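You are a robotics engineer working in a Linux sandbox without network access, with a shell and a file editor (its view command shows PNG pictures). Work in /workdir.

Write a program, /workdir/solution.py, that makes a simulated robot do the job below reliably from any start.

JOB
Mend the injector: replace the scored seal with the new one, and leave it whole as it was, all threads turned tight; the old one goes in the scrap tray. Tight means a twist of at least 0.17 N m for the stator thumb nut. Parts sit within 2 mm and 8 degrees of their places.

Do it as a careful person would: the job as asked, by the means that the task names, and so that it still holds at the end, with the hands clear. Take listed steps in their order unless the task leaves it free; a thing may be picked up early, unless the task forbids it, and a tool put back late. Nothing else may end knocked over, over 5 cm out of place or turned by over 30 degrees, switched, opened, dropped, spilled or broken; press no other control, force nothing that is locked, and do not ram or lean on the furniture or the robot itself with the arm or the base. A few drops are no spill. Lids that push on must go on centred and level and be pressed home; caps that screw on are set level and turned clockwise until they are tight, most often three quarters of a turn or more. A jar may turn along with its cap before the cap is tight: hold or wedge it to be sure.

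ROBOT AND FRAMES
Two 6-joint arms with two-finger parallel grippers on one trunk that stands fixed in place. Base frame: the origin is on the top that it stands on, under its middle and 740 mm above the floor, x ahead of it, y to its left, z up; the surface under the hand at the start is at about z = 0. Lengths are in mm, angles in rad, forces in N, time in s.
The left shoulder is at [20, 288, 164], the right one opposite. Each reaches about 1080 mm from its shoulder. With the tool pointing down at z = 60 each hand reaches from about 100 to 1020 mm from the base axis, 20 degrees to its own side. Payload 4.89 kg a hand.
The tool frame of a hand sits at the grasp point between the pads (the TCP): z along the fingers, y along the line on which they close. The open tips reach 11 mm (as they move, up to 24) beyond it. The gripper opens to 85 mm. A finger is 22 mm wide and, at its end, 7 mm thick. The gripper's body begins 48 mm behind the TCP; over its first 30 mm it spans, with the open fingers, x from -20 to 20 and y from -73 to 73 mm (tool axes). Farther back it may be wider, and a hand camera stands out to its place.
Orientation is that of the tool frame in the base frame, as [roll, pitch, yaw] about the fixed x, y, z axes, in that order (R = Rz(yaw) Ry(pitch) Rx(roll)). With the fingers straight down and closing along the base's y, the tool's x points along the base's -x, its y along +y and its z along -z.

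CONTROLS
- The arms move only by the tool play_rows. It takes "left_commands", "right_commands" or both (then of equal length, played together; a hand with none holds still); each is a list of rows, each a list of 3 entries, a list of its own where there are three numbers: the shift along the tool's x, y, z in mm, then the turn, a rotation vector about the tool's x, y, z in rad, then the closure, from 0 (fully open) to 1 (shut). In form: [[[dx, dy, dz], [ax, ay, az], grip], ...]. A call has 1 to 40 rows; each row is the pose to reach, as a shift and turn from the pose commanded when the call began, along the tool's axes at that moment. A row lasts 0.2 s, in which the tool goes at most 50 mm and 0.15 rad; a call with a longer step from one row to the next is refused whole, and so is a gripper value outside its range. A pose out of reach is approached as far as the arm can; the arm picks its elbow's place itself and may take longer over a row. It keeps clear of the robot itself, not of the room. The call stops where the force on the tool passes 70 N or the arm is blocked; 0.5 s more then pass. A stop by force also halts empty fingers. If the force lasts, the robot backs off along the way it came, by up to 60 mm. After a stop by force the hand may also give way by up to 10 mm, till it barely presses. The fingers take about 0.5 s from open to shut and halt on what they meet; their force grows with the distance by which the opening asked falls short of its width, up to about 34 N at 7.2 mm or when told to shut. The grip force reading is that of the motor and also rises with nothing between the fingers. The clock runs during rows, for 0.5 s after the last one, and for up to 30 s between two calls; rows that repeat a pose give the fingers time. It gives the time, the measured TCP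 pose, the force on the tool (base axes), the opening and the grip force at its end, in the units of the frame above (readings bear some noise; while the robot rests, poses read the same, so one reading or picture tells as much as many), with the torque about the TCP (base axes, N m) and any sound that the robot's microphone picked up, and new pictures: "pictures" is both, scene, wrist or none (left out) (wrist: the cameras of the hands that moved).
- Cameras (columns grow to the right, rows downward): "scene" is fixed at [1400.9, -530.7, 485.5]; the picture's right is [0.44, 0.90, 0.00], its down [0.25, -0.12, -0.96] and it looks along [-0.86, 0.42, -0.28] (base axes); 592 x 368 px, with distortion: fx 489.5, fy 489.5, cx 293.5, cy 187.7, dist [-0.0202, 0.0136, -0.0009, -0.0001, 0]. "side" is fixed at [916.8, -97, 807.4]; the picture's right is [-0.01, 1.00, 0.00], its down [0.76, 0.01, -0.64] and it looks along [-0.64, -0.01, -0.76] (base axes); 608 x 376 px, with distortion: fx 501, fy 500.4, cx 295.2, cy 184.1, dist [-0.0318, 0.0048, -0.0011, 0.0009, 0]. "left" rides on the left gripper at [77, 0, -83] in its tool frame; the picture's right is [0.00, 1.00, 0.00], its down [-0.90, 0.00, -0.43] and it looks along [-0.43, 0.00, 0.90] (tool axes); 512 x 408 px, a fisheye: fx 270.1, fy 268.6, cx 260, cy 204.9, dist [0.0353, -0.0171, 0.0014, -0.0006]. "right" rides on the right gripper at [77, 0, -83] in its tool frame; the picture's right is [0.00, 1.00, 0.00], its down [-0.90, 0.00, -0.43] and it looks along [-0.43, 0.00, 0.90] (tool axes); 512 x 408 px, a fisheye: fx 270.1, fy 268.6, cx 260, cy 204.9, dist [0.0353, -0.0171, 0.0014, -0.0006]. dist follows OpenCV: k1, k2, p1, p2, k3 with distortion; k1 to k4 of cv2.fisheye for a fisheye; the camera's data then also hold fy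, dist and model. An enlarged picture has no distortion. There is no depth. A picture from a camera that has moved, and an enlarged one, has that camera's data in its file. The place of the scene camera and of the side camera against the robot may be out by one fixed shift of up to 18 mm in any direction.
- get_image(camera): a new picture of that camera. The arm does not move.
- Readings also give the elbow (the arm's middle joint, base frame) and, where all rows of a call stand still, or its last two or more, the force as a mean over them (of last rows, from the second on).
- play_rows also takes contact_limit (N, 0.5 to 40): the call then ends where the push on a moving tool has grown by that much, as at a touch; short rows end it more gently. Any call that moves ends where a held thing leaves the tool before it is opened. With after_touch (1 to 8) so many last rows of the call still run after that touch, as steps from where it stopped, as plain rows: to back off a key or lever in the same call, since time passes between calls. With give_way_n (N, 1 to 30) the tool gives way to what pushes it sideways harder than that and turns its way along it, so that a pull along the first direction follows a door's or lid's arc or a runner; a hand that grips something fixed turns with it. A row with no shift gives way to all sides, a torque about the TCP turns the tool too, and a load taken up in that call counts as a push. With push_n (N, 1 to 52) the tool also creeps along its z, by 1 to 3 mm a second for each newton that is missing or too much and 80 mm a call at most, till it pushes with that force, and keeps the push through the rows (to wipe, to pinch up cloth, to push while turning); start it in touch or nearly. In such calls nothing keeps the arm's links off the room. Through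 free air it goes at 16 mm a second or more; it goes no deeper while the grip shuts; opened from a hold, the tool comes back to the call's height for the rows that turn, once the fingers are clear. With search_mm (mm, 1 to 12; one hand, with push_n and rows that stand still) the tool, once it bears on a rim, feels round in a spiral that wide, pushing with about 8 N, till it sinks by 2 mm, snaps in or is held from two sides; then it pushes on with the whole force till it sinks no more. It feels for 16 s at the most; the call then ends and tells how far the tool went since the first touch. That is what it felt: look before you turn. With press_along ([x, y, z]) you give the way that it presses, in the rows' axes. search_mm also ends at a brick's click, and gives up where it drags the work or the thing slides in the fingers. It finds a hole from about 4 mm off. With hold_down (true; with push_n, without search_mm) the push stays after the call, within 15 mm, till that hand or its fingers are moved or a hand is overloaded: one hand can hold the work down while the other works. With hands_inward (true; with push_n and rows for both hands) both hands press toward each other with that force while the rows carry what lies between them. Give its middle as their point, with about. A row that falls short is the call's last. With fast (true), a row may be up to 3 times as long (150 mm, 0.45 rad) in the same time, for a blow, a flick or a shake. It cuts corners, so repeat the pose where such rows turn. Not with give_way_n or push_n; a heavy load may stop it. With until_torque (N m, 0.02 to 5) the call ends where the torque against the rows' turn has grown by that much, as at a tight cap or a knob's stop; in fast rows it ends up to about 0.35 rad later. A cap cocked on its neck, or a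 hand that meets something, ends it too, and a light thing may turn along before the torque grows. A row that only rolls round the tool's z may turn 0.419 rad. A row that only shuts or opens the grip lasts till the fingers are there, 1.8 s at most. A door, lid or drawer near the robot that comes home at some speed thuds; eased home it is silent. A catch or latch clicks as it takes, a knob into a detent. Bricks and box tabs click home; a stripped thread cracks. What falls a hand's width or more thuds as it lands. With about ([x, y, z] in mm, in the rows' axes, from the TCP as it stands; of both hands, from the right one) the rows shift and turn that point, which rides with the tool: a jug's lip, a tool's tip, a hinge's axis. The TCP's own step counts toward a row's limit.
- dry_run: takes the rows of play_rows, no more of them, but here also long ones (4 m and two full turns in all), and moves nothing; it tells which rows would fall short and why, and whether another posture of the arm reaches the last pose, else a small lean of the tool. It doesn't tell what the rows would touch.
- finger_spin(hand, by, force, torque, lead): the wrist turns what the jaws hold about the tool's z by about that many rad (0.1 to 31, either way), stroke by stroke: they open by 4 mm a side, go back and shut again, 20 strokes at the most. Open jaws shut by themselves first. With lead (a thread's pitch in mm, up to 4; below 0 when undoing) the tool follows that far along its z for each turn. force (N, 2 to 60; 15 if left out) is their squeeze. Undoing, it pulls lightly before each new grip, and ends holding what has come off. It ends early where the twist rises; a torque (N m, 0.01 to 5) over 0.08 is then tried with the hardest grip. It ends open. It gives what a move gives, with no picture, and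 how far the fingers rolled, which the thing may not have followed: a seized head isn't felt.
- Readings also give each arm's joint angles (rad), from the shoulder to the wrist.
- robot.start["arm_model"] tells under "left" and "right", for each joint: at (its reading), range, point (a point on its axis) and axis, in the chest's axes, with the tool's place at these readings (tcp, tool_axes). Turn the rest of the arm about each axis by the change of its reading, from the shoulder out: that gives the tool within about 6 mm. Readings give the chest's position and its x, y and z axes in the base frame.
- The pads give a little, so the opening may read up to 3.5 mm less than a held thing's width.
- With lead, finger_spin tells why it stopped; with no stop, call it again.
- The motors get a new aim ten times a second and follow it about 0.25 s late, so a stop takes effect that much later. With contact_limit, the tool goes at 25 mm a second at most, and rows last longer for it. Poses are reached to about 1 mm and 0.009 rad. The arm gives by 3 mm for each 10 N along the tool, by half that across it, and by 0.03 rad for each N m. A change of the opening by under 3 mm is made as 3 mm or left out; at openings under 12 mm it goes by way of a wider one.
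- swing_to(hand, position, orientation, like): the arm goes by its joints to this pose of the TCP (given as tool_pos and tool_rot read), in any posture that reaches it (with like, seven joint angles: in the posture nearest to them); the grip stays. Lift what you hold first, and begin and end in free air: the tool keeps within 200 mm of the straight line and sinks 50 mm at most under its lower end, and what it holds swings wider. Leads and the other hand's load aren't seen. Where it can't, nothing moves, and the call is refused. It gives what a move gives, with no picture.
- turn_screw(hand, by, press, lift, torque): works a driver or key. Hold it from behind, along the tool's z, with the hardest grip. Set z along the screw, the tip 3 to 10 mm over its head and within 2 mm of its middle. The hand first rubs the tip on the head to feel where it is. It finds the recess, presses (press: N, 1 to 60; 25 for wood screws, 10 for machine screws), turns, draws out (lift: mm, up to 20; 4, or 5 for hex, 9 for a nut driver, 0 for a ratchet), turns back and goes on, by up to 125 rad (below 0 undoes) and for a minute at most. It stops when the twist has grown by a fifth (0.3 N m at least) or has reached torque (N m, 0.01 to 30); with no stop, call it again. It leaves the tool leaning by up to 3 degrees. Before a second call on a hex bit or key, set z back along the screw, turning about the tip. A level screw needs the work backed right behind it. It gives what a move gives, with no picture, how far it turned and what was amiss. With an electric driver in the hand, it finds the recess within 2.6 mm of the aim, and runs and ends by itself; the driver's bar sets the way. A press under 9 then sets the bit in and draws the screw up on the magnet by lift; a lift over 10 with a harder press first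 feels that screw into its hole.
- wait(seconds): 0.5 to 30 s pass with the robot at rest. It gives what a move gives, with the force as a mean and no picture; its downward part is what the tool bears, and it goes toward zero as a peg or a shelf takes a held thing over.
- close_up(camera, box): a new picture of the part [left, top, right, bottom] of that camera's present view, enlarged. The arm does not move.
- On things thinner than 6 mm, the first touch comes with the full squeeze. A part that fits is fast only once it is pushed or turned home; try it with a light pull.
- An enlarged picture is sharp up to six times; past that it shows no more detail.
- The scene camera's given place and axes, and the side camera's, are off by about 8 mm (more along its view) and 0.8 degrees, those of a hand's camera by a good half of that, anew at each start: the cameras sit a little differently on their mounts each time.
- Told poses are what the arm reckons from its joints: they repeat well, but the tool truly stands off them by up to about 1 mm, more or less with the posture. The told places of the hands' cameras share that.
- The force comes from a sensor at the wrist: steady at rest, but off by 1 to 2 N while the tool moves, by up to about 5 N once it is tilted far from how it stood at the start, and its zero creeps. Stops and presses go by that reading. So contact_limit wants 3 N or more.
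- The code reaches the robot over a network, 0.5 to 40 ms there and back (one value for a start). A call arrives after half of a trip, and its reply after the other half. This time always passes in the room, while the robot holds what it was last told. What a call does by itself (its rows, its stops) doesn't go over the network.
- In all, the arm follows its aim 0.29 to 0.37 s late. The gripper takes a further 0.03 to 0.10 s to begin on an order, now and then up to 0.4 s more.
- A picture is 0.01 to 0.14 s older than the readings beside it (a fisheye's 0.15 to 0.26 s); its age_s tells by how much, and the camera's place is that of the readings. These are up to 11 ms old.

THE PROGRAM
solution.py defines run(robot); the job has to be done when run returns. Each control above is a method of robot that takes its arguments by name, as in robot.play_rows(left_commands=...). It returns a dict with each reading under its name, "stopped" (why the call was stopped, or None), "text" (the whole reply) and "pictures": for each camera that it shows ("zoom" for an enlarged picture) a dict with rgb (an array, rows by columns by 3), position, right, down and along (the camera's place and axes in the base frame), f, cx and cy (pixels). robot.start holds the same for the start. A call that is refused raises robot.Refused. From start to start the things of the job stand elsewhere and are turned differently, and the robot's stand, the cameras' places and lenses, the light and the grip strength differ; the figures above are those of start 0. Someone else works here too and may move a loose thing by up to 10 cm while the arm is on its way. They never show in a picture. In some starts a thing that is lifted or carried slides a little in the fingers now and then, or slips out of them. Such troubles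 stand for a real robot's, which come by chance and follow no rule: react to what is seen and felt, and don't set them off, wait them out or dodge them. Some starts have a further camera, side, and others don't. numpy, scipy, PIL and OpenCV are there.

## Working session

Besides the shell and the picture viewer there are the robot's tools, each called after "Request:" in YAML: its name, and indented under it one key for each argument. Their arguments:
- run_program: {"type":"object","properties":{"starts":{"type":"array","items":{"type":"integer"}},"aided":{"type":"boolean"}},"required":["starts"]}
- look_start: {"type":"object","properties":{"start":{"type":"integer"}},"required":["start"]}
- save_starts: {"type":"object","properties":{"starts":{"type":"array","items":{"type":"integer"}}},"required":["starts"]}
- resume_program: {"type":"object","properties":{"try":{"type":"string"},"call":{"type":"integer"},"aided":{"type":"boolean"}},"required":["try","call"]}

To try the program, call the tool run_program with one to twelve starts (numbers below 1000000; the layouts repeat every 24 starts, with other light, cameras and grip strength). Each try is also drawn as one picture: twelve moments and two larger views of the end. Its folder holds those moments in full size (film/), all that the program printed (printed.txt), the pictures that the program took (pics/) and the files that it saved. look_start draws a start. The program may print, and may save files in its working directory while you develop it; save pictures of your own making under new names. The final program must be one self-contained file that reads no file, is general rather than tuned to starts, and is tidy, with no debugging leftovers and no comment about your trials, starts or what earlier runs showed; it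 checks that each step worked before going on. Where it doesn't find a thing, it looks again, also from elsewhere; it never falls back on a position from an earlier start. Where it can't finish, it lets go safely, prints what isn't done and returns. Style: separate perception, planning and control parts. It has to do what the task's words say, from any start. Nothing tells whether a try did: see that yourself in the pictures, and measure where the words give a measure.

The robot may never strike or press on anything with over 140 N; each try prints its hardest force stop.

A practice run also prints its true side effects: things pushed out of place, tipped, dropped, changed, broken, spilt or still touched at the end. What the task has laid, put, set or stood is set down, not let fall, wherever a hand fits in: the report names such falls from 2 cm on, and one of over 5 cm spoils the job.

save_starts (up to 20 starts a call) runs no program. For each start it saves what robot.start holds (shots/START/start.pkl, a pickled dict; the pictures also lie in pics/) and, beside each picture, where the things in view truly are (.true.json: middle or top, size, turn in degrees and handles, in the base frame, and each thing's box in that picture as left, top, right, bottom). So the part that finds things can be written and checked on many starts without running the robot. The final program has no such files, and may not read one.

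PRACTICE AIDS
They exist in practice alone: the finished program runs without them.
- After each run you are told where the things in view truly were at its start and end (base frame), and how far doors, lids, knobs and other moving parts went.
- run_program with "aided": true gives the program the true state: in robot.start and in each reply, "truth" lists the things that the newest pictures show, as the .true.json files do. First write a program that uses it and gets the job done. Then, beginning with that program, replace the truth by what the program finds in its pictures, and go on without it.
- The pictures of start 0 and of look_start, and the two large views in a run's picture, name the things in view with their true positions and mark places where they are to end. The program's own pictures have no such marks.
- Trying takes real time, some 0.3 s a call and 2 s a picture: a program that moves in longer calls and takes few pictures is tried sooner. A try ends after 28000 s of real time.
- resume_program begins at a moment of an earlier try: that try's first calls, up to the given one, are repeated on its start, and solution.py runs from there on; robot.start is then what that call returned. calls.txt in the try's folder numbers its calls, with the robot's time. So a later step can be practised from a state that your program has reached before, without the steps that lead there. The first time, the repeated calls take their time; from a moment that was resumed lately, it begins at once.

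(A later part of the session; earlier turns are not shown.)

```bash
cd /workdir && wc -l src/*.py && cat src/d_planning.py
```

```text
  197 src/a_model.py
  242 src/b_perception.py
  286 src/c_measure.py
  418 src/d_planning.py
  185 src/e_control.py
  710 src/f_job.py
 2038 total
# ======================================================================================
# Planning
# ======================================================================================

AMPLE = 25.0            # more clearance than this is no better
CRUISE = 180.0          # height of the TCP at which any load passes over the injector
CLUTTER_TOP = 115.0     # a link that hangs lower has to stay over bare table
ARM_MARGIN = 12.0       # what the robot itself keeps between its links
RIM_MARGIN = 30.0       # for the rims of the joints, which stand out of the links' capsules
EASY_REACH = (340.0, 700.0)     # from an arm's base; a part may stray from there and be reached

# half holds a box's three half sizes, or a cylinder's radius and half length
Solid = namedtuple("Solid", "name centre axes half rounding")


def block(name, place, centre, half, rounding, tip=0.0):
    """A box with rounded edges, given in a thing's frame and tipped about its x axis."""
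    axes = turned(place[2]) @ Rotation.from_rotvec([tip, 0, 0]).as_matrix()
    return Solid(name, placed(centre, place), axes, half, rounding)


def capsule(name, start, end, radius):
    along = np.subtract(end, start, dtype=float)
    axes = np.linalg.svd(along[:, None])[0]
    return Solid(name, np.add(start, end) / 2, axes, (np.linalg.norm(along) / 2, 0, 0), radius)


def post(name, place, radius, top):
    """An upright cylinder on the table."""
    return Solid(name, at_height(place, 0.0), np.eye(3), (radius - 2, top - 2), 2.0)


MAST = [post("mast", (0, 0), 54, 48), capsule("mast", (0, 0, 40), (0, 0, 70), 40),
        capsule("mast", (0, 0, 115), (-162, 0, 850), 20),
        block("bracket", (0, 0, 0), (-17, 0, 107), (78, 10, 0), 15)]


def leaflet_solids(place, margin=14.0):
    (x, y), (ridge, top) = LEAFLET_HALF, LEAFLET_RIDGE
    sheet = (x, np.hypot(ridge + y, top) / 2, 0)
    props = (0.65 * x, 0.42 * top, 0)
    slope = np.arctan2(top, ridge + y)
    return [block("leaflet", place, (0, (ridge - y) / 2, top / 2), sheet, margin, slope),
            block("leaflet", place, (0, 0, 3 - margin), (x, y, 0), margin),
            block("leaflet", place, (0, 0.55 * y, 0.38 * top), props, margin, 1.95)]


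def bench_solids(injector, tray, leaflet):
    solids = list(MAST)
    if injector is not None:
        solids += [block("injector", injector, (0, 0, 0), (*JIG_HALF, JIG_TOP - 1), 1),
                   post("injector", injector, BODY_RADIUS, BODY_TOP),
                   post("injector", injector, SEAL_RADIUS, ROTOR_TOP)]
        solids += [post("injector", stud, STUD_RADIUS, STUD_TOP)
                   for stud in placed(at_height(STUDS, 0.0), injector)]
    if tray is not None:
        x, y = np.subtract(TRAY_HALF, 3)
        solids.append(block("tray", tray, (0, 0, 0), (x, y, TRAY_FLOOR - 1), 1.5))
        for way in (-1, 1):
            solids += [block("tray", tray, (way * x, 0, 0), (0, y, TRAY_TOP - 3), 4),
                       block("tray", tray, (0, way * y, 0), (x, 0, TRAY_TOP - 3), 4)]
    if leaflet is not None:
        solids += leaflet_solids(leaflet)
    return solids


def arm_solids(side, pose):
    posture = Posture(side, pose)
    tcp, fingers = posture.tcp[0], posture.axes[0, :, 2]
    links = [(a[0], b[0], r) for a, b, r in posture.links]
    links.append((tcp - 30 * fingers, tcp - 85 * fingers, 88))
    return [capsule("arm", a, b, r + ARM_MARGIN) for a, b, r in links]


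class Space:
    """The room that one arm has among solids, with its fingers at an opening and a load."""

    def __init__(self, side, solids, opening=FULL_OPENING, load=()):
        self.side, self.solids, self.opening, self.load = side, solids, opening, load

    def without(self, *names):
        solids = [solid for solid in self.solids if solid.name not in names]
        return Space(self.side, solids, self.opening, self.load)

    def distance(self, points):
        """How far points are from the nearest solid."""
        nearest = np.full(np.shape(points)[:-1], np.inf)
        for solid in self.solids:
            local = np.abs((points - solid.centre) @ solid.axes)
            if len(solid.half) == 2:
                local = np.stack([np.hypot(local[..., 0], local[..., 1]), local[..., 2]], axis=-1)
            beyond = np.maximum(local - solid.half, 0)
            gap = np.sqrt(np.einsum("...i,...i->...", beyond, beyond)) - solid.rounding
            nearest = np.minimum(nearest, gap)
        return nearest

    def clearance(self, poses):
        """The least gap to anything at each pose; below zero where the arm can't stand."""
        poses = np.asarray(poses, float)
        posture = Posture(self.side, poses.reshape(-1, 5))
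        arm, arm_radii, link = posture.arm_balls()
        hand, hand_radii = posture.hand_balls(self.opening, self.load)
        centres = np.concatenate([arm, hand], axis=1)
        radii = np.concatenate([arm_radii, hand_radii])
        link = np.r_[link, np.where(np.arange(len(hand_radii)) < len(CAMERA_BALLS), 8, 9)]

        heights = centres[..., 2] - radii - np.where(link < 7, RIM_MARGIN, 5)
        gaps = [heights[:, (link > 1) & (link < 9)].min(axis=1),
                2 * AMPLE + 500 * (ROLL_LIMIT - np.abs(posture.roll))]
        gaps.append((self.distance(centres[:, link > 0]) - radii[link > 0]).min(axis=1))
        for outer, inner in ((link > 4, link < 3), (link > 7, link == 4)):
            apart = np.linalg.norm(centres[:, outer, None] - centres[:, None, inner], axis=-1)
            gaps.append((apart - radii[outer, None] - radii[inner]).min(axis=(1, 2)) - ARM_MARGIN)
        return np.where(posture.reachable, np.min(gaps, axis=0), -100.0).reshape(poses.shape[:-1])

    def shaft(self, poses, top=CRUISE):
        """The least clearance on the way straight down to each pose."""
        poses = np.asarray(poses, float)
        return self.clearance(np.linspace(poses, raised(poses, top), 5)).min(axis=0)


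def raised(poses, height):
    """The poses, no lower than a height."""
    poses = np.array(poses, float)
    poses[..., 2] = np.maximum(poses[..., 2], height)
    return poses


def count_alike(pose, others):
    """How many of some poses are much the same as one."""
    return sum(np.all(np.abs(pose - other) < [25, 25, 25, 0.25, 0.1]) for other in others)


def rolled(side, point, count=21):
    """Poses at a point, fingers down, over the wrist's whole range."""
    yaws = middle_yaw(side, point) + np.linspace(-ROLL_LIMIT, ROLL_LIMIT, count)
    return np.array([[*point, yaw, 0.0] for yaw in yaws])


def swing(side, *stances):
    """The poses on the way through some stances."""
    poses = []
    for start, end in zip(stances, stances[1:]):
        count = int(np.abs(np.subtract(end, start)).max() / 0.08) + 2
        poses += [pose_of(side, stance) for stance in np.linspace(start, end, count)[1:]]
    return np.array(poses)


def parking_paths(space, pose):
    """Ways for an idle arm to stand tall at various headings, the least movement first."""
    now = Posture(space.side, pose).stance[0]
    least = min(space.clearance(pose), 8.0) - 0.5
    for shift, upper in itertools.product(sorted(0.25 * np.arange(-8, 9), key=abs), (1.8, now[1])):
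        tall = np.array([now[0], upper, min(1.05, upper - 0.55), np.clip(now[3], -2.5, 2.5), 0.0])
        if -1.3 < -SIDES[space.side] * (now[0] + shift) < 1.9:
            path = swing(space.side, now, tall, tall + [shift, 0, 0, 0, 0])
            if space.clearance(path).min() >= least:
                yield path


def ranked(poses, rooms, yaw, merits=0.0):
    """The poses that have room, those with most room and merit and least turn from a yaw first."""
    merits = merits + np.minimum(rooms, AMPLE) - np.abs(poses[:, 3] - yaw)
    return [poses[index] for index in np.argsort(-merits) if rooms[index] >= 0]


def densify(corners, shift=20.0, turn=0.2):
    """Poses along straight lines from the first corner, left out, to the last."""
    poses = []
    for start, end in zip(corners, corners[1:]):
        step = np.subtract(end, start)
        count = np.ceil(max(np.linalg.norm(step[:3]) / shift, np.linalg.norm(step[3:]) / turn))
        poses += list(np.linspace(start, end, int(count) + 1)[1:])
    return np.array(poses or [corners[-1]])


def paths(space, start, goal):
    """Free ways from pose to pose, as lists of corners: up, across and down; plain ones first."""
    middle = (start + goal) / 2
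    detours = [None, *ring(middle, 100, 8), *ring(middle, 220, 8)]
    at_start, at_goal = space.clearance([start, goal])
    for wanted in (15.0, 6.0, 0.0):
        for detour, height in itertools.product(detours, (CRUISE, 260.0, 350.0, 440.0)):
            first, last = raised([start, goal], height)
            if detour is None:
                crossings = [[], [np.r_[first[:3], last[3:]]], [np.r_[last[:3], first[3:]]]]
            else:
                twists = Posture(space.side, [first, last]).stance[:, 3]
                yaws = middle_yaw(space.side, detour) + twists
                crossings = [[np.r_[detour, height, yaw, 0.0] for yaw in yaws]]
            for crossing in crossings:
                corners = [first, *crossing, last, goal]
                rooms = space.clearance(densify([start] + corners))
                ramp = 2.0 * np.arange(len(rooms)) - 4
                least = np.minimum(wanted, np.minimum(at_start + ramp, at_goal + ramp[::-1]))
                if np.all(rooms >= least):
                    yield corners


def survey_path(side, pose, veer=0.0):
    """The way to a wide view of the work area that moves only the forearm and the wrist."""
    now = Posture(side, pose).stance[0]
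    heading, upper = now[:2]
    rise = (700 - ARM_BASE[side][2] - UPPER_ARM * np.sin(upper)) / FOREARM
    high = np.array([heading, upper, min(np.arcsin(min(rise, 1)), upper - 0.5), *now[3:]])
    away = pose_of(side, [*high[:4], 0.0])[:2] - WORK_CENTRE
    twist = np.clip(wrap(np.arctan2(away[1], away[0]) + veer - heading - np.pi), -2.8, 2.8)
    lean = np.clip(np.arctan2(np.linalg.norm(away) + 100, 700) - 0.26, 0.0, 0.6)
    return swing(side, now, high, [*high[:3], twist, lean])


def viewing_poses(space, target, yaw, height=CRUISE, setbacks=(45.0, 20.0, 0.0), name=""):
    """Poses from which the camera has a free view down on the named target, best first."""
    poses, merits = [], []
    for rank, setback in enumerate(setbacks):
        turn = np.vstack([rolled(space.side, [*target[:2], height]), [*target[:2], height, yaw, 0]])
        turn[:, :2] -= setback * bearing(turn[:, 3])
        poses.append(turn)
        merits.append(-2.0 * rank - 5 * np.abs(turn[:, 3] - yaw))
    poses, merits = np.vstack(poses), np.concatenate(merits)
    eyes = poses[:, :3] + tool_axes(poses) @ CAMERA_OFFSET
    sight = space.without(name).distance(np.linspace(eyes, target, 12)[:-1]).min(axis=0)
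    return ranked(poses, np.minimum(space.clearance(poses), 15), yaw,
                  merits + np.minimum(sight, AMPLE))


def stroke_range(space, point):
    """The longest free range of yaw at a point, as (lowest, highest), or None."""
    poses = rolled(space.side, point, 41)
    runs, count = ndimage.label(space.clearance(poses) >= 0)
    if not count:
        return None
    yaws = poses[runs == np.bincount(runs)[1:].argmax() + 1, 3]
    return (yaws[0], yaws[-1]) if len(yaws) > 7 else None


# ---- Grips

EASY_LEAN = 0.6     # a hand that leans more comes low over the table


def righting(kind, pose, axis):
    """The lean that brings a gripped part nearest to upright, and the quarter turns then left."""
    if abs(axis @ tool_axes(pose)[:, 1]) < 0.7:
        tip = np.arctan2(axis[:2] @ bearing(pose[3]), axis[2])
        for turns in (0, 1, -1, 2):
            lean = pose[4] + wrap(turns * TURN / 4 - tip)
            if -1.09 - kind.rests[abs(turns)] / 100 <= lean <= EASY_LEAN:
                return lean, abs(turns)
    return 0.0, 1


class Grip:
    """How a part sits in the hand, and how the hand has to lean to set it down."""

    def __init__(self, kind, pose, lie):
        axes = tool_axes(pose)
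        self.offset, self.axis = (lie.centre - pose[:3]) @ axes, lie.axis @ axes
        self.kind, self.twist = kind, lie.angle - pose[3]
        self.plan(*righting(kind, pose, lie.axis))
        size = min(kind.radius, 12.0)
        self.load = [(*(self.offset + (size - kind.centre) * self.axis + [*xy, 0.0]), size)
                     for xy in ring((0, 0), kind.radius - size, 8)]

    def plan(self, lean, quarters):
        """Sets the lean for setting the part down, which leaves it quarter turns from upright."""
        self.lean, self.quarters = lean if abs(lean) > 0.04 else 0.0, quarters
        self.rest = self.kind.rests[quarters]
        self.level = not (quarters or self.lean)

    def lie(self, pose):
        axes = tool_axes(pose)
        return Lie(pose[:3] + axes @ self.offset, pose[3] + self.twist, axes @ self.axis)

    def pose(self, place, foot, yaw):
        pose = np.array([*place[:2], foot + self.rest, yaw, self.lean])
        pose[:3] -= tool_axes(pose) @ self.offset
        return pose

    def poses(self, side, place, foot, period):
        """The poses that bring the part to a place, or turned from it by periods (0: anyhow)."""
        middle = middle_yaw(side, place)
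        if period:
            yaws = middle + wrap(place[2] - self.twist + np.arange(0, TURN - 0.1, period) - middle)
        else:
            yaws = rolled(side, [*place[:2], foot])[:, 3]
        return np.array([self.pose(place, foot, yaw) for yaw in yaws])


def grip_poses(side, kind, place, foot):
    """The usual grips on an upright part: in line with a stud, if they have to be."""
    if not kind.shift:
        return rolled(side, [*place[:2], foot + kind.hold])
    middle = middle_yaw(side, place)
    return np.array([[*(place[:2] + kind.shift * bearing(stud_angle(place, index))),
                      foot + kind.hold, middle + wrap(stud_angle(place, index) + flip - middle), 0]
                     for index in range(3) for flip in (0.0, np.pi)])


def odd_grips(side, kind, lie, by_ends=False):
    """The poses in which a part that lies anyhow can be gripped, and the merit of each."""
    centre, _, axis = lie
    middle, heading = middle_yaw(side, centre), np.arctan2(axis[1], axis[0])
    yaws = middle + wrap(heading + np.arange(36) * TURN / 36 - middle)
    poses, merits = [], []
    for yaw, depth, aside in itertools.product(yaws, (7.0, 4.5, 2.5, 0.0), (0, -2.5, 2.5, -5, 5)):
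        askew = abs(axis[:2] @ bearing(yaw + TURN / 4))
        askew = np.sqrt(max(1 - askew ** 2, 0.0)) if by_ends else askew
        tip = np.arctan2(axis[:2] @ bearing(yaw), axis[2])
        leans = [tip] if abs(tip) < EASY_LEAN else []
        for lean in leans + ([] if kind is STATOR else [-0.5, -0.25, 0.0, 0.25, 0.5]):
            pose = np.array([*centre, yaw, lean])
            pose[:3] -= tool_axes(pose) @ [aside, 0.0, FINGER_REACH - depth]
            tips = pose[2] - FINGER_REACH * np.cos(lean) - PAD_HALF_WIDTH * abs(np.sin(lean))
            if askew < 0.35 and tips > 0.8:
                set_down, quarters = righting(kind, pose, axis)
                poses.append(pose)
                merits.append(1.5 * depth - 0.5 * abs(aside) - 30 * askew - 30 * quarters
                              - 5 * abs(set_down) - 40 * max(-1.1 - set_down, 0))
    return np.reshape(poses, (-1, 5)), np.array(merits)


def tray_spots(tray):
    """The spots at which a seal may be laid in the tray, the best first."""
    return placed([(x, 0, 0) for x in (0, -22, 22)], tray)


def job_room(space, injector, tray, loose):
    """For each stage of the job, the clearance that an arm would have for it.

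    loose holds the kind and the place of each part that is to be picked off the table.
    """
    side, there = space.side, space.without("injector", "bracket")
    nuts = placed(at_height(STUDS, NUT_FOOT + NUT.hold), injector)
    strokes = [rolled(side, nut, 13) for nut in nuts]
    scrap = [rolled(side, spot, 13)
             for spot in at_height(tray_spots(tray), TRAY_FLOOR + OLD_SEAL.hold)]
    return np.array([np.percentile(there.clearance(strokes), 15, axis=1).min(),
                     there.shaft(grip_poses(side, OLD_SEAL, injector, ROTOR_TOP)).max(),
                     space.without("tray").shaft(scrap).max(),
                     *(space.shaft(grip_poses(side, *part, 0.0)).max() for part in loose)])


def share_work(poses, solids, room_for, workers=SIDES):
    """Which arm works and how the other gets out of its way: (side, parking path), or None.

    room_for tells from a Space the clearances that the work needs.
    """
    options = []
    for side in workers:
        idle = other_side(side)
        for path in parking_paths(Space(idle, solids + arm_solids(side, poses[side])), poses[idle]):
            rooms = room_for(Space(side, solids + arm_solids(idle, path[-1]), NEW_SEAL.gape))
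            rooms = np.minimum(rooms, 2 * AMPLE)
            merit = min(rooms.min(), AMPLE) + 0.3 * rooms.mean() - 0.1 * len(path)
            options.append((merit - 100 * np.sum(rooms < 0), side, path))
    return max(options, key=lambda option: option[0])[1:] if options else None


class Table:
    """Where the table has been seen to be bare."""

    STEP = 10

    def __init__(self, pictures):
        self.area = grid(WORK_CENTRE, WORK_HALF, self.STEP)
        bare = ndimage.binary_closing(bare_table(pictures, self.area))
        self.margins = self.STEP * ndimage.distance_transform_edt(bare)

    def margin(self, points):
        """How far the bare table reaches round each of some points."""
        cells = (np.asarray(points)[..., :2] - self.area[0, 0]) / self.STEP
        return ndimage.map_coordinates(self.margins, [cells[..., 1], cells[..., 0]], order=1)

    def margin_under(self, posture):
        """How far the bare table reaches round those links of an arm that hang low."""
        centres, radii, link = posture.arm_balls()
        radii = radii + np.where(link < 7, RIM_MARGIN, 5)
        low = (link > 2) & (centres[..., 2] - radii < CLUTTER_TOP)
        return np.where(low, self.margin(centres) - radii, np.inf).min(axis=1)

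    def strike_out(self, point):
        self.margins = np.minimum(self.margins, np.linalg.norm(self.area - point[:2], axis=-1))

    def free_spots(self, space, kind, near):
        """Spots for a part, those first that are near a place, in easy reach and roomy."""
        spots = self.area[::2, ::2].reshape(-1, 2)
        margins = self.margin(spots) - kind.radius
        reach = np.linalg.norm(spots - ARM_BASE[space.side][:2], axis=1)
        costs = (np.linalg.norm(spots - near[:2], axis=1) - np.minimum(margins, 60)
                 + 1.5 * np.abs(reach - np.clip(reach, *EASY_REACH)))
        chosen = [index for index in np.argsort(costs) if margins[index] > 15][:400]
        if not chosen:
            return []
        poses = np.array([rolled(space.side, [*spots[index], kind.hold], 6) for index in chosen])
        rooms = np.minimum(space.clearance(poses), space.clearance(raised(poses, CRUISE)))
        costs = costs[chosen] - 4 * np.minimum(rooms.min(axis=1), 40)
        return [spots[chosen[index]] for index in np.argsort(costs) if rooms[index].max() >= 5]

    def landings(self, space, grip, spots, foot, yaw):
        """Yields poses that set a gripped part down, spot by spot.

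        An arm whose hand leans far stays over bare table, and a part that isn't upright yet is left
        so that the next grip can turn it further.
        """
        for spot in spots:
            poses, middle = grip.poses(space.side, spot, foot, 0.0), middle_yaw(space.side, spot)
            rooms = space.shaft(poses)
            if abs(grip.lean) > EASY_LEAN and not foot:
                rooms = np.minimum(rooms, self.margin_under(Posture(space.side, poses)))
            if grip.quarters and not foot:
                x, y, _ = (tool_axes(poses) @ grip.axis).T
                again = [[*spot[:2], grip.rest + 18, middle + turn, 0.5]
                         for turn in wrap(np.arctan2(y, x) - middle)]
                rooms = np.minimum(rooms, space.shaft(again) - 10)
            yield from ranked(poses, rooms, yaw if grip.level else middle)[:2]
```

```bash
cd /workdir && cat src/f_job.py | sed -n 1,420p
```

```text
# ======================================================================================
# Skills
# ======================================================================================

TRIES = 8


class NoRoom(Mishap):
    """The hand can't get where it is wanted; nothing has moved."""


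class Part:
    """A part and what is known of it. It is "fitted", "loose", "held" or "lost".

    seat is where its foot belongs, in the injector's frame; place is where it last was, and
    axis the way its top then pointed. A loose part stands upright on the table.
    """

    def __init__(self, name, kind, seat, state="fitted"):
        self.name, self.kind, self.seat, self.state = name, kind, np.array(seat), state
        self.place, self.axis = None, UP

    def note(self, state, lie):
        self.state, self.place, self.axis = state, np.r_[lie.centre[:2], lie.angle], lie.axis


class Bench:
    """What is known of the work place, and the skills of looking, fetching and laying down."""

    def __init__(self, robot):
        self.hands = {side: Hand(robot, side) for side in SIDES}
        self.hand = self.hands["left"]
        self.injector = self.tray = self.leaflet = self.table = None
        self.nuts = [Part(f"{rank} nut", NUT, (*stud, NUT_FOOT))
                     for rank, stud in zip(("first", "second", "third"), STUDS)]
        self.stator = Part("stator", STATOR, (0, 0, BODY_TOP))
        self.old_seal = Part("old seal", OLD_SEAL, (0, 0, ROTOR_TOP))
        self.new_seal = Part("new seal", NEW_SEAL, (0, 0, ROTOR_TOP), "loose")
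        self.parts = [*self.nuts, self.stator, self.old_seal, self.new_seal]
        self.held = self.grip = None
        self.blocked_grips = []

    def seat_of(self, part):
        return np.r_[placed(part.seat, self.injector)[:2], self.injector[2]]

    def standing(self):
        """The parts whose whereabouts are known, each with its place and the height of its foot."""
        for part in self.parts:
            if part.state == "fitted" and self.injector is not None:
                yield part, self.seat_of(part), part.seat[2]
            elif part.state == "loose" and part.place is not None:
                yield part, part.place, 0.0

    # ---- Moving

    def solids(self):
        solids = bench_solids(self.injector, self.tray, self.leaflet)
        for part, place, foot in self.standing():
            name = "injector" if part.state == "fitted" else part.name
            solids += [post(name, place, radius, foot + top) for radius, top in part.kind.cylinders]
        return solids

    def space(self, opening=None):
        idle = self.hands[other_side(self.hand.side)]
        solids = self.solids() + arm_solids(idle.side, idle.aim)
        if self.held:
            return Space(self.hand.side, solids, self.held.kind.gape, self.grip.load)
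        return Space(self.hand.side, solids, opening or self.hand.opening)

    def space_at_injector(self, opening=None):
        return self.space(opening).without("injector", "bracket")

    def travel(self, goals, opening=None):
        """Brings the hand over the first of some poses that it can get to, and gives that pose."""
        failed = []
        for goal in goals:
            if count_alike(goal, failed):
                continue
            ways = paths(self.space(opening), self.hand.aim, raised(goal, CRUISE))
            for corners in itertools.islice(ways, 4):
                if self.hand.can_reach([*corners, goal]):
                    self.hand.move(*corners, opening=opening)
                    return goal
            failed.append(goal)
            if len(failed) == TRIES:
                break
        raise NoRoom("there is no free way for the hand")

    def withdraw(self):
        """Lifts the hand straight up, clear of the parts."""
        self.hand.move(raised(self.hand.aim, CRUISE))

    def make_room(self, room_for, workers=SIDES):
        """Chooses the arm for some work and parks the other."""
        poses = {side: hand.aim for side, hand in self.hands.items()}
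        solids = bench_solids(self.injector, self.tray, self.leaflet)
        plan = share_work(poses, solids, room_for, workers)
        if plan is None:
            raise NoRoom("the other arm can't get out of the way")
        side, path = plan
        self.hand = self.hands[side]
        self.hands[other_side(side)].move(*path)

    def make_way(self, kind, place):
        """Parks the idle arm anew if it stands too close to a part that has strayed."""
        side, idle = self.hand.side, self.hands[other_side(self.hand.side)]
        over = rolled(side, at_height(place, kind.hold), 9)
        if np.median(Space(side, arm_solids(idle.side, idle.aim), kind.gape).shaft(over)) < 10:
            loose = [(part.kind, part.place) for part in self.parts if part.state == "loose"]
            loose.append((kind, place))
            self.make_room(lambda space: job_room(space, self.injector, self.tray, loose), [side])

    # ---- Looking

    def robot_mask(self, picture):
        pole = np.linspace((0, 0, 115), (-162, 0, 850), 30)
        mask = picture.covered_by(pole, np.full(len(pole), 22.0))
        for side, hand in self.hands.items():
            centres, radii, _ = Posture(side, hand.aim).arm_balls()
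            mask |= picture.covered_by(centres[0], radii)
        return mask

    def spot(self, pictures, look, least, period=0.0):
        """Where a template fits, best first, leaving out what is only drawn on the leaflet."""
        sheet = Space(self.hand.side, leaflet_solids(self.leaflet, 0.0)[:1]
                      if self.leaflet is not None else [])
        hits = []
        for picture in pictures:
            for fit, place in find_all(picture, look, period):
                sight = np.linspace(picture.position, at_height(place, look[0][1][0, 2]), 200)
                if fit >= least and np.min(sheet.distance(sight)) > 3:
                    hits.append((fit, place))
        return [place for _, place in sorted(hits, key=lambda hit: -hit[0])]

    def search(self, near, look, least, period=0.0):
        """Yields the places where a template fits, from one wide view after another."""
        for centre in (near[:2], *ring(near, 170, 4), WORK_CENTRE):
            for turn in (0.0, -2.1, 2.1):
                yaw = middle_yaw(self.hand.side, centre) + turn
                try:
                    self.travel(viewing_poses(self.space(), [*centre, 0.0], yaw, 340.0, (0, 60)))
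                except NoRoom:
                    continue
                places = self.spot([self.hand.wide_view()], look, least, period)
                for place in sorted(places, key=lambda p: np.linalg.norm(p[:2] - near[:2]))[:4]:
                    place[2] = near[2] + (wrap(place[2] - near[2], period) if period else 0.0)
                    yield place

    def look_at(self, name, place, top, radius, yaw=None, **view):
        target = at_height(place, top)
        yaw = self.hand.aim[3] if yaw is None else yaw
        pose = self.travel(viewing_poses(self.space(), target, yaw, name=name, **view))
        if pose[2] < CRUISE:
            self.hand.move(pose)
        return self.hand.close_view(target, radius)

    def sight_injector(self, yaw=None):
        """Measures anew where the injector stands."""
        known = self.injector
        for guess in itertools.chain([known], self.search(known, JIG_LOOK, 0.55, TURN / 2)):
            self.injector, fit = guess, 0.0
            if self.stator.state == "fitted":
                picture = self.look_at("injector", guess, STATOR_TOP, 45, yaw)
                fix, fit = measure(picture, PORT_MARKS, guess, STATOR_TOP, 12)
            if fit < 0.7:
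                picture = self.look_at("injector", guess, JIG_TOP, 100, yaw)
                fix, fit = measure(picture, BODY_MARKS, guess, 0.0, 12, tolerance=0.5)
            if fit > 0.45:
                self.injector = fix[:3]
                return
        self.injector = known
        raise Mishap("the injector isn't to be seen")

    def sight_tray(self):
        """Finds anew where the tray stands, and gives a picture of it."""
        for guess in itertools.chain([self.tray], self.search(self.tray, TRAY_LOOK, 0.7, TURN / 2)):
            self.travel(viewing_poses(self.space(), at_height(guess, TRAY_TOP), self.hand.aim[3],
                                      name="tray"))
            picture = self.hand.wide_view()
            places = self.spot([picture], TRAY_LOOK, 0.8, TURN / 2)
            if places:
                self.tray = places[0]
                return picture
        raise Mishap("the scrap tray isn't to be seen")

    def sight(self, part):
        """Measures anew where a loose part stands."""
        kind = part.kind
        picture = self.look_at(part.name, part.place, kind.height, kind.radius + 24)
        fix, fit = measure(picture, kind.marks, part.place, kind.height, 22)
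        if fit < 0.7:
            part.state = "lost"
            raise Mishap(f"the {part.name} isn't where it was")
        part.place = fix[:3]

    def views_around(self, near):
        """Yields close views of a spot from three sides."""
        high = np.linalg.norm(near[:2] - self.injector[:2]) < BODY_RADIUS + 10
        middle = middle_yaw(self.hand.side, near)
        for turn in np.copysign(2.1, self.hand.aim[3] - middle) * np.array([1, 0, -1]):
            yield self.look_at("injector" if high else "", near, 60.0 if high else 15.0, 75,
                               middle + turn, height=200.0, setbacks=(-25.0, 0.0, 35.0))

    def examine(self, part, near):
        """Looks round a spot for a part that may lie anyhow: its lie, or None."""
        if part is self.stator:
            return stator_lie(self.views_around(near), near)
        nuts = [at_height(place, foot + NUT.centre - 4)
                for other, place, foot in self.standing() if other.kind is NUT]
        return small_part_lie(self.views_around(near), near, part.kind, nuts, part.axis)

    def locate(self, part):
        """Finds the lie of a lost part, wherever it is."""
        tried = [nut.place for nut in self.nuts if nut.state == "loose"]
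        for guess in itertools.chain([part.place], self.search(part.place, part.kind.look, 0.4)):
            if any(np.linalg.norm(guess[:2] - place[:2]) < 15 for place in tried):
                continue
            tried.append(guess)
            with contextlib.suppress(NoRoom):
                self.make_way(part.kind, guess)
                lie = self.examine(part, guess)
                if lie:
                    return lie
        raise Mishap(f"the {part.name} isn't to be seen")

    # ---- Handling

    def close_on(self, part, poses, width):
        """Comes down on a part with open fingers, gently, and grips it where it has that width."""
        hand = self.hand
        poses = sorted(poses, key=lambda pose: count_alike(pose, self.blocked_grips))
        pose = self.travel(poses, width + 10)
        over_injector = np.linalg.norm(pose[:2] - self.injector[:2]) < 2 * BODY_RADIUS
        top = max(NUT_TOP if over_injector else STATOR_HEIGHT, pose[2] - 12)
        hand.settle(raised(pose, top + 28))
        if hand.feel(pose[2], 8.0, 4.0) and hand.pose[2] > pose[2] + 2.5:
            self.blocked_grips.append(pose)
            part.state = "lost"
            raise Mishap(f"the hand has met something on its way to the {part.name}")
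        hand.jaws(width - 10)
        if abs(hand.width - width) > 2.5:
            hand.jaws(width + 10)
            part.state = "lost"
            raise Mishap(f"the {part.name} isn't between the fingers")

    def take(self, part):
        """Notes that the hand has a part in the usual grip."""
        pose, kind = self.hand.pose, part.kind
        shift = np.copysign(kind.shift, (part.place[:2] - pose[:2]) @ bearing(pose[3]))
        centre = pose[:3] + tool_axes(pose) @ [shift, 0.0, kind.hold - kind.centre]
        if part.state == "loose":
            centre[2] = kind.centre
        self.held, part.state = part, "held"
        self.grip = Grip(kind, pose, Lie(centre, part.place[2], UP))

    def lift(self, height, force):
        """Draws the held part up, with no more than a force, and lifts it clear."""
        if self.hand.feel(height, force):
            raise Mishap(f"the {self.held.name} sticks")
        self.withdraw()

    def check_grip(self):
        """Measures how the held part sits in the fingers; tells whether that could be seen."""
        if not self.hand.holds:
            raise Mishap(f"the {self.held.name} has left the fingers")
        if not self.grip.level:
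            return False
        pose, kind = self.hand.pose, self.held.kind
        centre, angle, _ = self.grip.lie(pose)
        top, guess = centre + kind.rests[2] * UP, np.r_[centre[:2], angle]
        picture = self.hand.close_view(top, 24)
        marks = PORT_MARKS if kind is STATOR else kind.marks
        fix, fit = measure(picture, marks, guess, top[2], 12, free=True)
        if fit < 0.7:
            return False
        if np.hypot(*fix[4:]) < 0.06 and abs(fix[3] - top[2]) < 1.5:
            fix, _ = measure(picture, marks, guess, top[2], 12)
        self.grip = Grip(kind, pose, lie_of(kind, fix))
        return True

    def release(self, state):
        part, self.held = self.held, None
        part.note(state, self.grip.lie(self.hand.pose))
        self.hand.jaws(max(part.kind.gape, self.hand.width + 8))

    def pick(self, part, later_room=np.inf):
        """Picks up a loose part. later_room is the clearance that each grip will have in use.

        A part that stands too cramped for that is moved to a free spot for the next try.
        """
        kind = part.kind
        self.sight(part)
        poses = grip_poses(self.hand.side, kind, part.place, 0.0)
        rooms = np.minimum(self.space(kind.gape).without(part.name).shaft(poses) - 3, later_room)
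        try:
            self.close_on(part, ranked(poses, rooms, self.hand.aim[3]), kind.width)
        except NoRoom:
            part.state = "lost"
            self.seize(part, Lie(at_height(part.place, kind.centre), part.place[2], UP))
            self.set_aside()
            raise
        self.take(part)
        self.withdraw()

    def lower(self, spots, foot, space):
        """Sets the held part down on one of some spots, by touch, and lets go."""
        hand, part, lean = self.hand, self.held, None
        while lean != self.grip.lean:   # a part that has tipped in the fingers needs a new plan
            pose = self.travel(self.table.landings(space, self.grip, spots, foot, hand.aim[3]))
            spot, lean = self.grip.lie(pose).centre, self.grip.lean
            seen = self.check_grip()
        pose = self.grip.pose(spot, foot, pose[3])
        try:
            hand.move(raised(pose, pose[2] + 30))
            hand.feel(pose[2] - 5, 4.0)
            if hand.pose[2] > pose[2] + (5 if seen else 15):
                raise Mishap(f"the {part.name} has met something on its way down")
        except Mishap:
            self.table.strike_out(spot)
            raise
        self.release("loose")
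        self.withdraw()

    def set_aside(self):
        """Sets the held part down on a free spot of the table, righting it if there is room."""
        space = self.space()
        spots = self.table.free_spots(space, self.held.kind, self.injector)
        try:
            self.lower(spots, 0.0, space)
        except NoRoom:
            if abs(self.grip.lean) < EASY_LEAN:
                raise
            self.grip.plan(0.0, 1)
            self.lower(spots, 0.0, space)

    def seize(self, part, lie, force=20.0):
        """Picks up a part that lies anyhow, if it can be so that it can be set down upright."""
        kind, hand = part.kind, self.hand
        for width, by_ends in ((kind.width, False), (kind.height, True)):
            poses, merits = odd_grips(hand.side, kind, lie, by_ends)
            rooms = self.space(width + 10).shaft(poses) if len(poses) else merits
            poses = ranked(poses, np.minimum(5 * rooms, 15 + rooms / 3), hand.aim[3], merits)
            if poses:
                break
        self.close_on(part, poses, width)
        self.held, self.grip, part.state = part, Grip(kind, hand.pose, lie), "held"
        self.lift(hand.aim[2] + 40, force)

    def state_of(self, part, lie):
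        """Whether a part that lies so is fitted, loose and ready to be picked up, or still lost."""
        kind, foot = part.kind, lie.centre[2] - part.kind.centre
        if lie.axis[2] < np.cos(0.12):
            return "lost"
        if (np.linalg.norm(lie.centre[:2] - self.seat_of(part)[:2]) < 2.5
                and abs(foot - part.seat[2]) < (10 if kind is NUT else 3.2)):
            return "fitted"
        return "loose" if foot < 3 else "lost"

    def retrieve(self, part):
        """Finds a lost part and, unless it is on its seat, gets it to stand ready on the table."""
        self.sight_injector()
        for _ in range(TRIES):
            lie = self.locate(part)
            part.note(self.state_of(part, lie), lie)
            if part.state != "lost":
                return
            self.seize(part, lie)
            self.set_aside()
            part.state = "lost"
        raise Mishap(f"the {part.name} can't be stood up")

    def let_go(self):
        """Leaves the hand empty and clear of the parts."""
        hand = self.hand
        hand.strain(hand.pose[2])
        if self.held and (not hand.holds or hand.feel(max(CRUISE, hand.aim[2]), 15.0, 4.0)):
            self.release("lost")
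        if self.held:
            return self.set_aside()
        if hand.holds:
            hand.jaws(min(hand.width + 10, FULL_OPENING))
        hand.feel(max(CRUISE, hand.aim[2]), 15.0, 5.0)

    def recover(self):
        """After a mishap: brings the hand and all parts into a known state."""
        self.let_go()
        for part in self.parts:
            if part.state == "lost" and part is not self.old_seal:
                self.retrieve(part)


# ======================================================================================
# The job
# ======================================================================================

THREAD_TURNS = 5.5      # a nut is neither free nor tight before this many turns
SNUG_TORQUE, TIGHT_TORQUE, ENOUGH_TORQUE = 0.1, 0.38, 0.25
PUSH, PUSH_STEP = TURN / 12, 0.02   # a slow turn with the hardest grip, and its rows
NUDGES = [(0.0, 0.0), *ring((0, 0), 1.3, 3), *ring((0, 0), 1.3, 3, np.pi), *ring((0, 0), 2.6, 10)]


class Job(Bench):
    """The steps of the repair. Each can be taken up again after a mishap."""

    def steps(self):
        yield "find the parts", self.survey, ()
        yield "measure the injector", self.calibrate_camera, ()
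        for nut in self.nuts:
            yield f"take off the {nut.name}", self.remove_nut, (nut,)
        yield "take off the stator", self.remove_stator, ()
        yield "put the old seal in the scrap tray", self.scrap_old_seal, ()
        yield "fit the new seal", self.fit_new_seal, ()
        yield "put the stator back", self.fit_stator, ()
        for nut in self.nuts:
            yield f"screw the {nut.name} tight", self.fit_nut, (nut,)

    def attempt(self, step, arguments):
        for tries_left in reversed(range(TRIES)):
            try:
                if tries_left < TRIES - 1:
```

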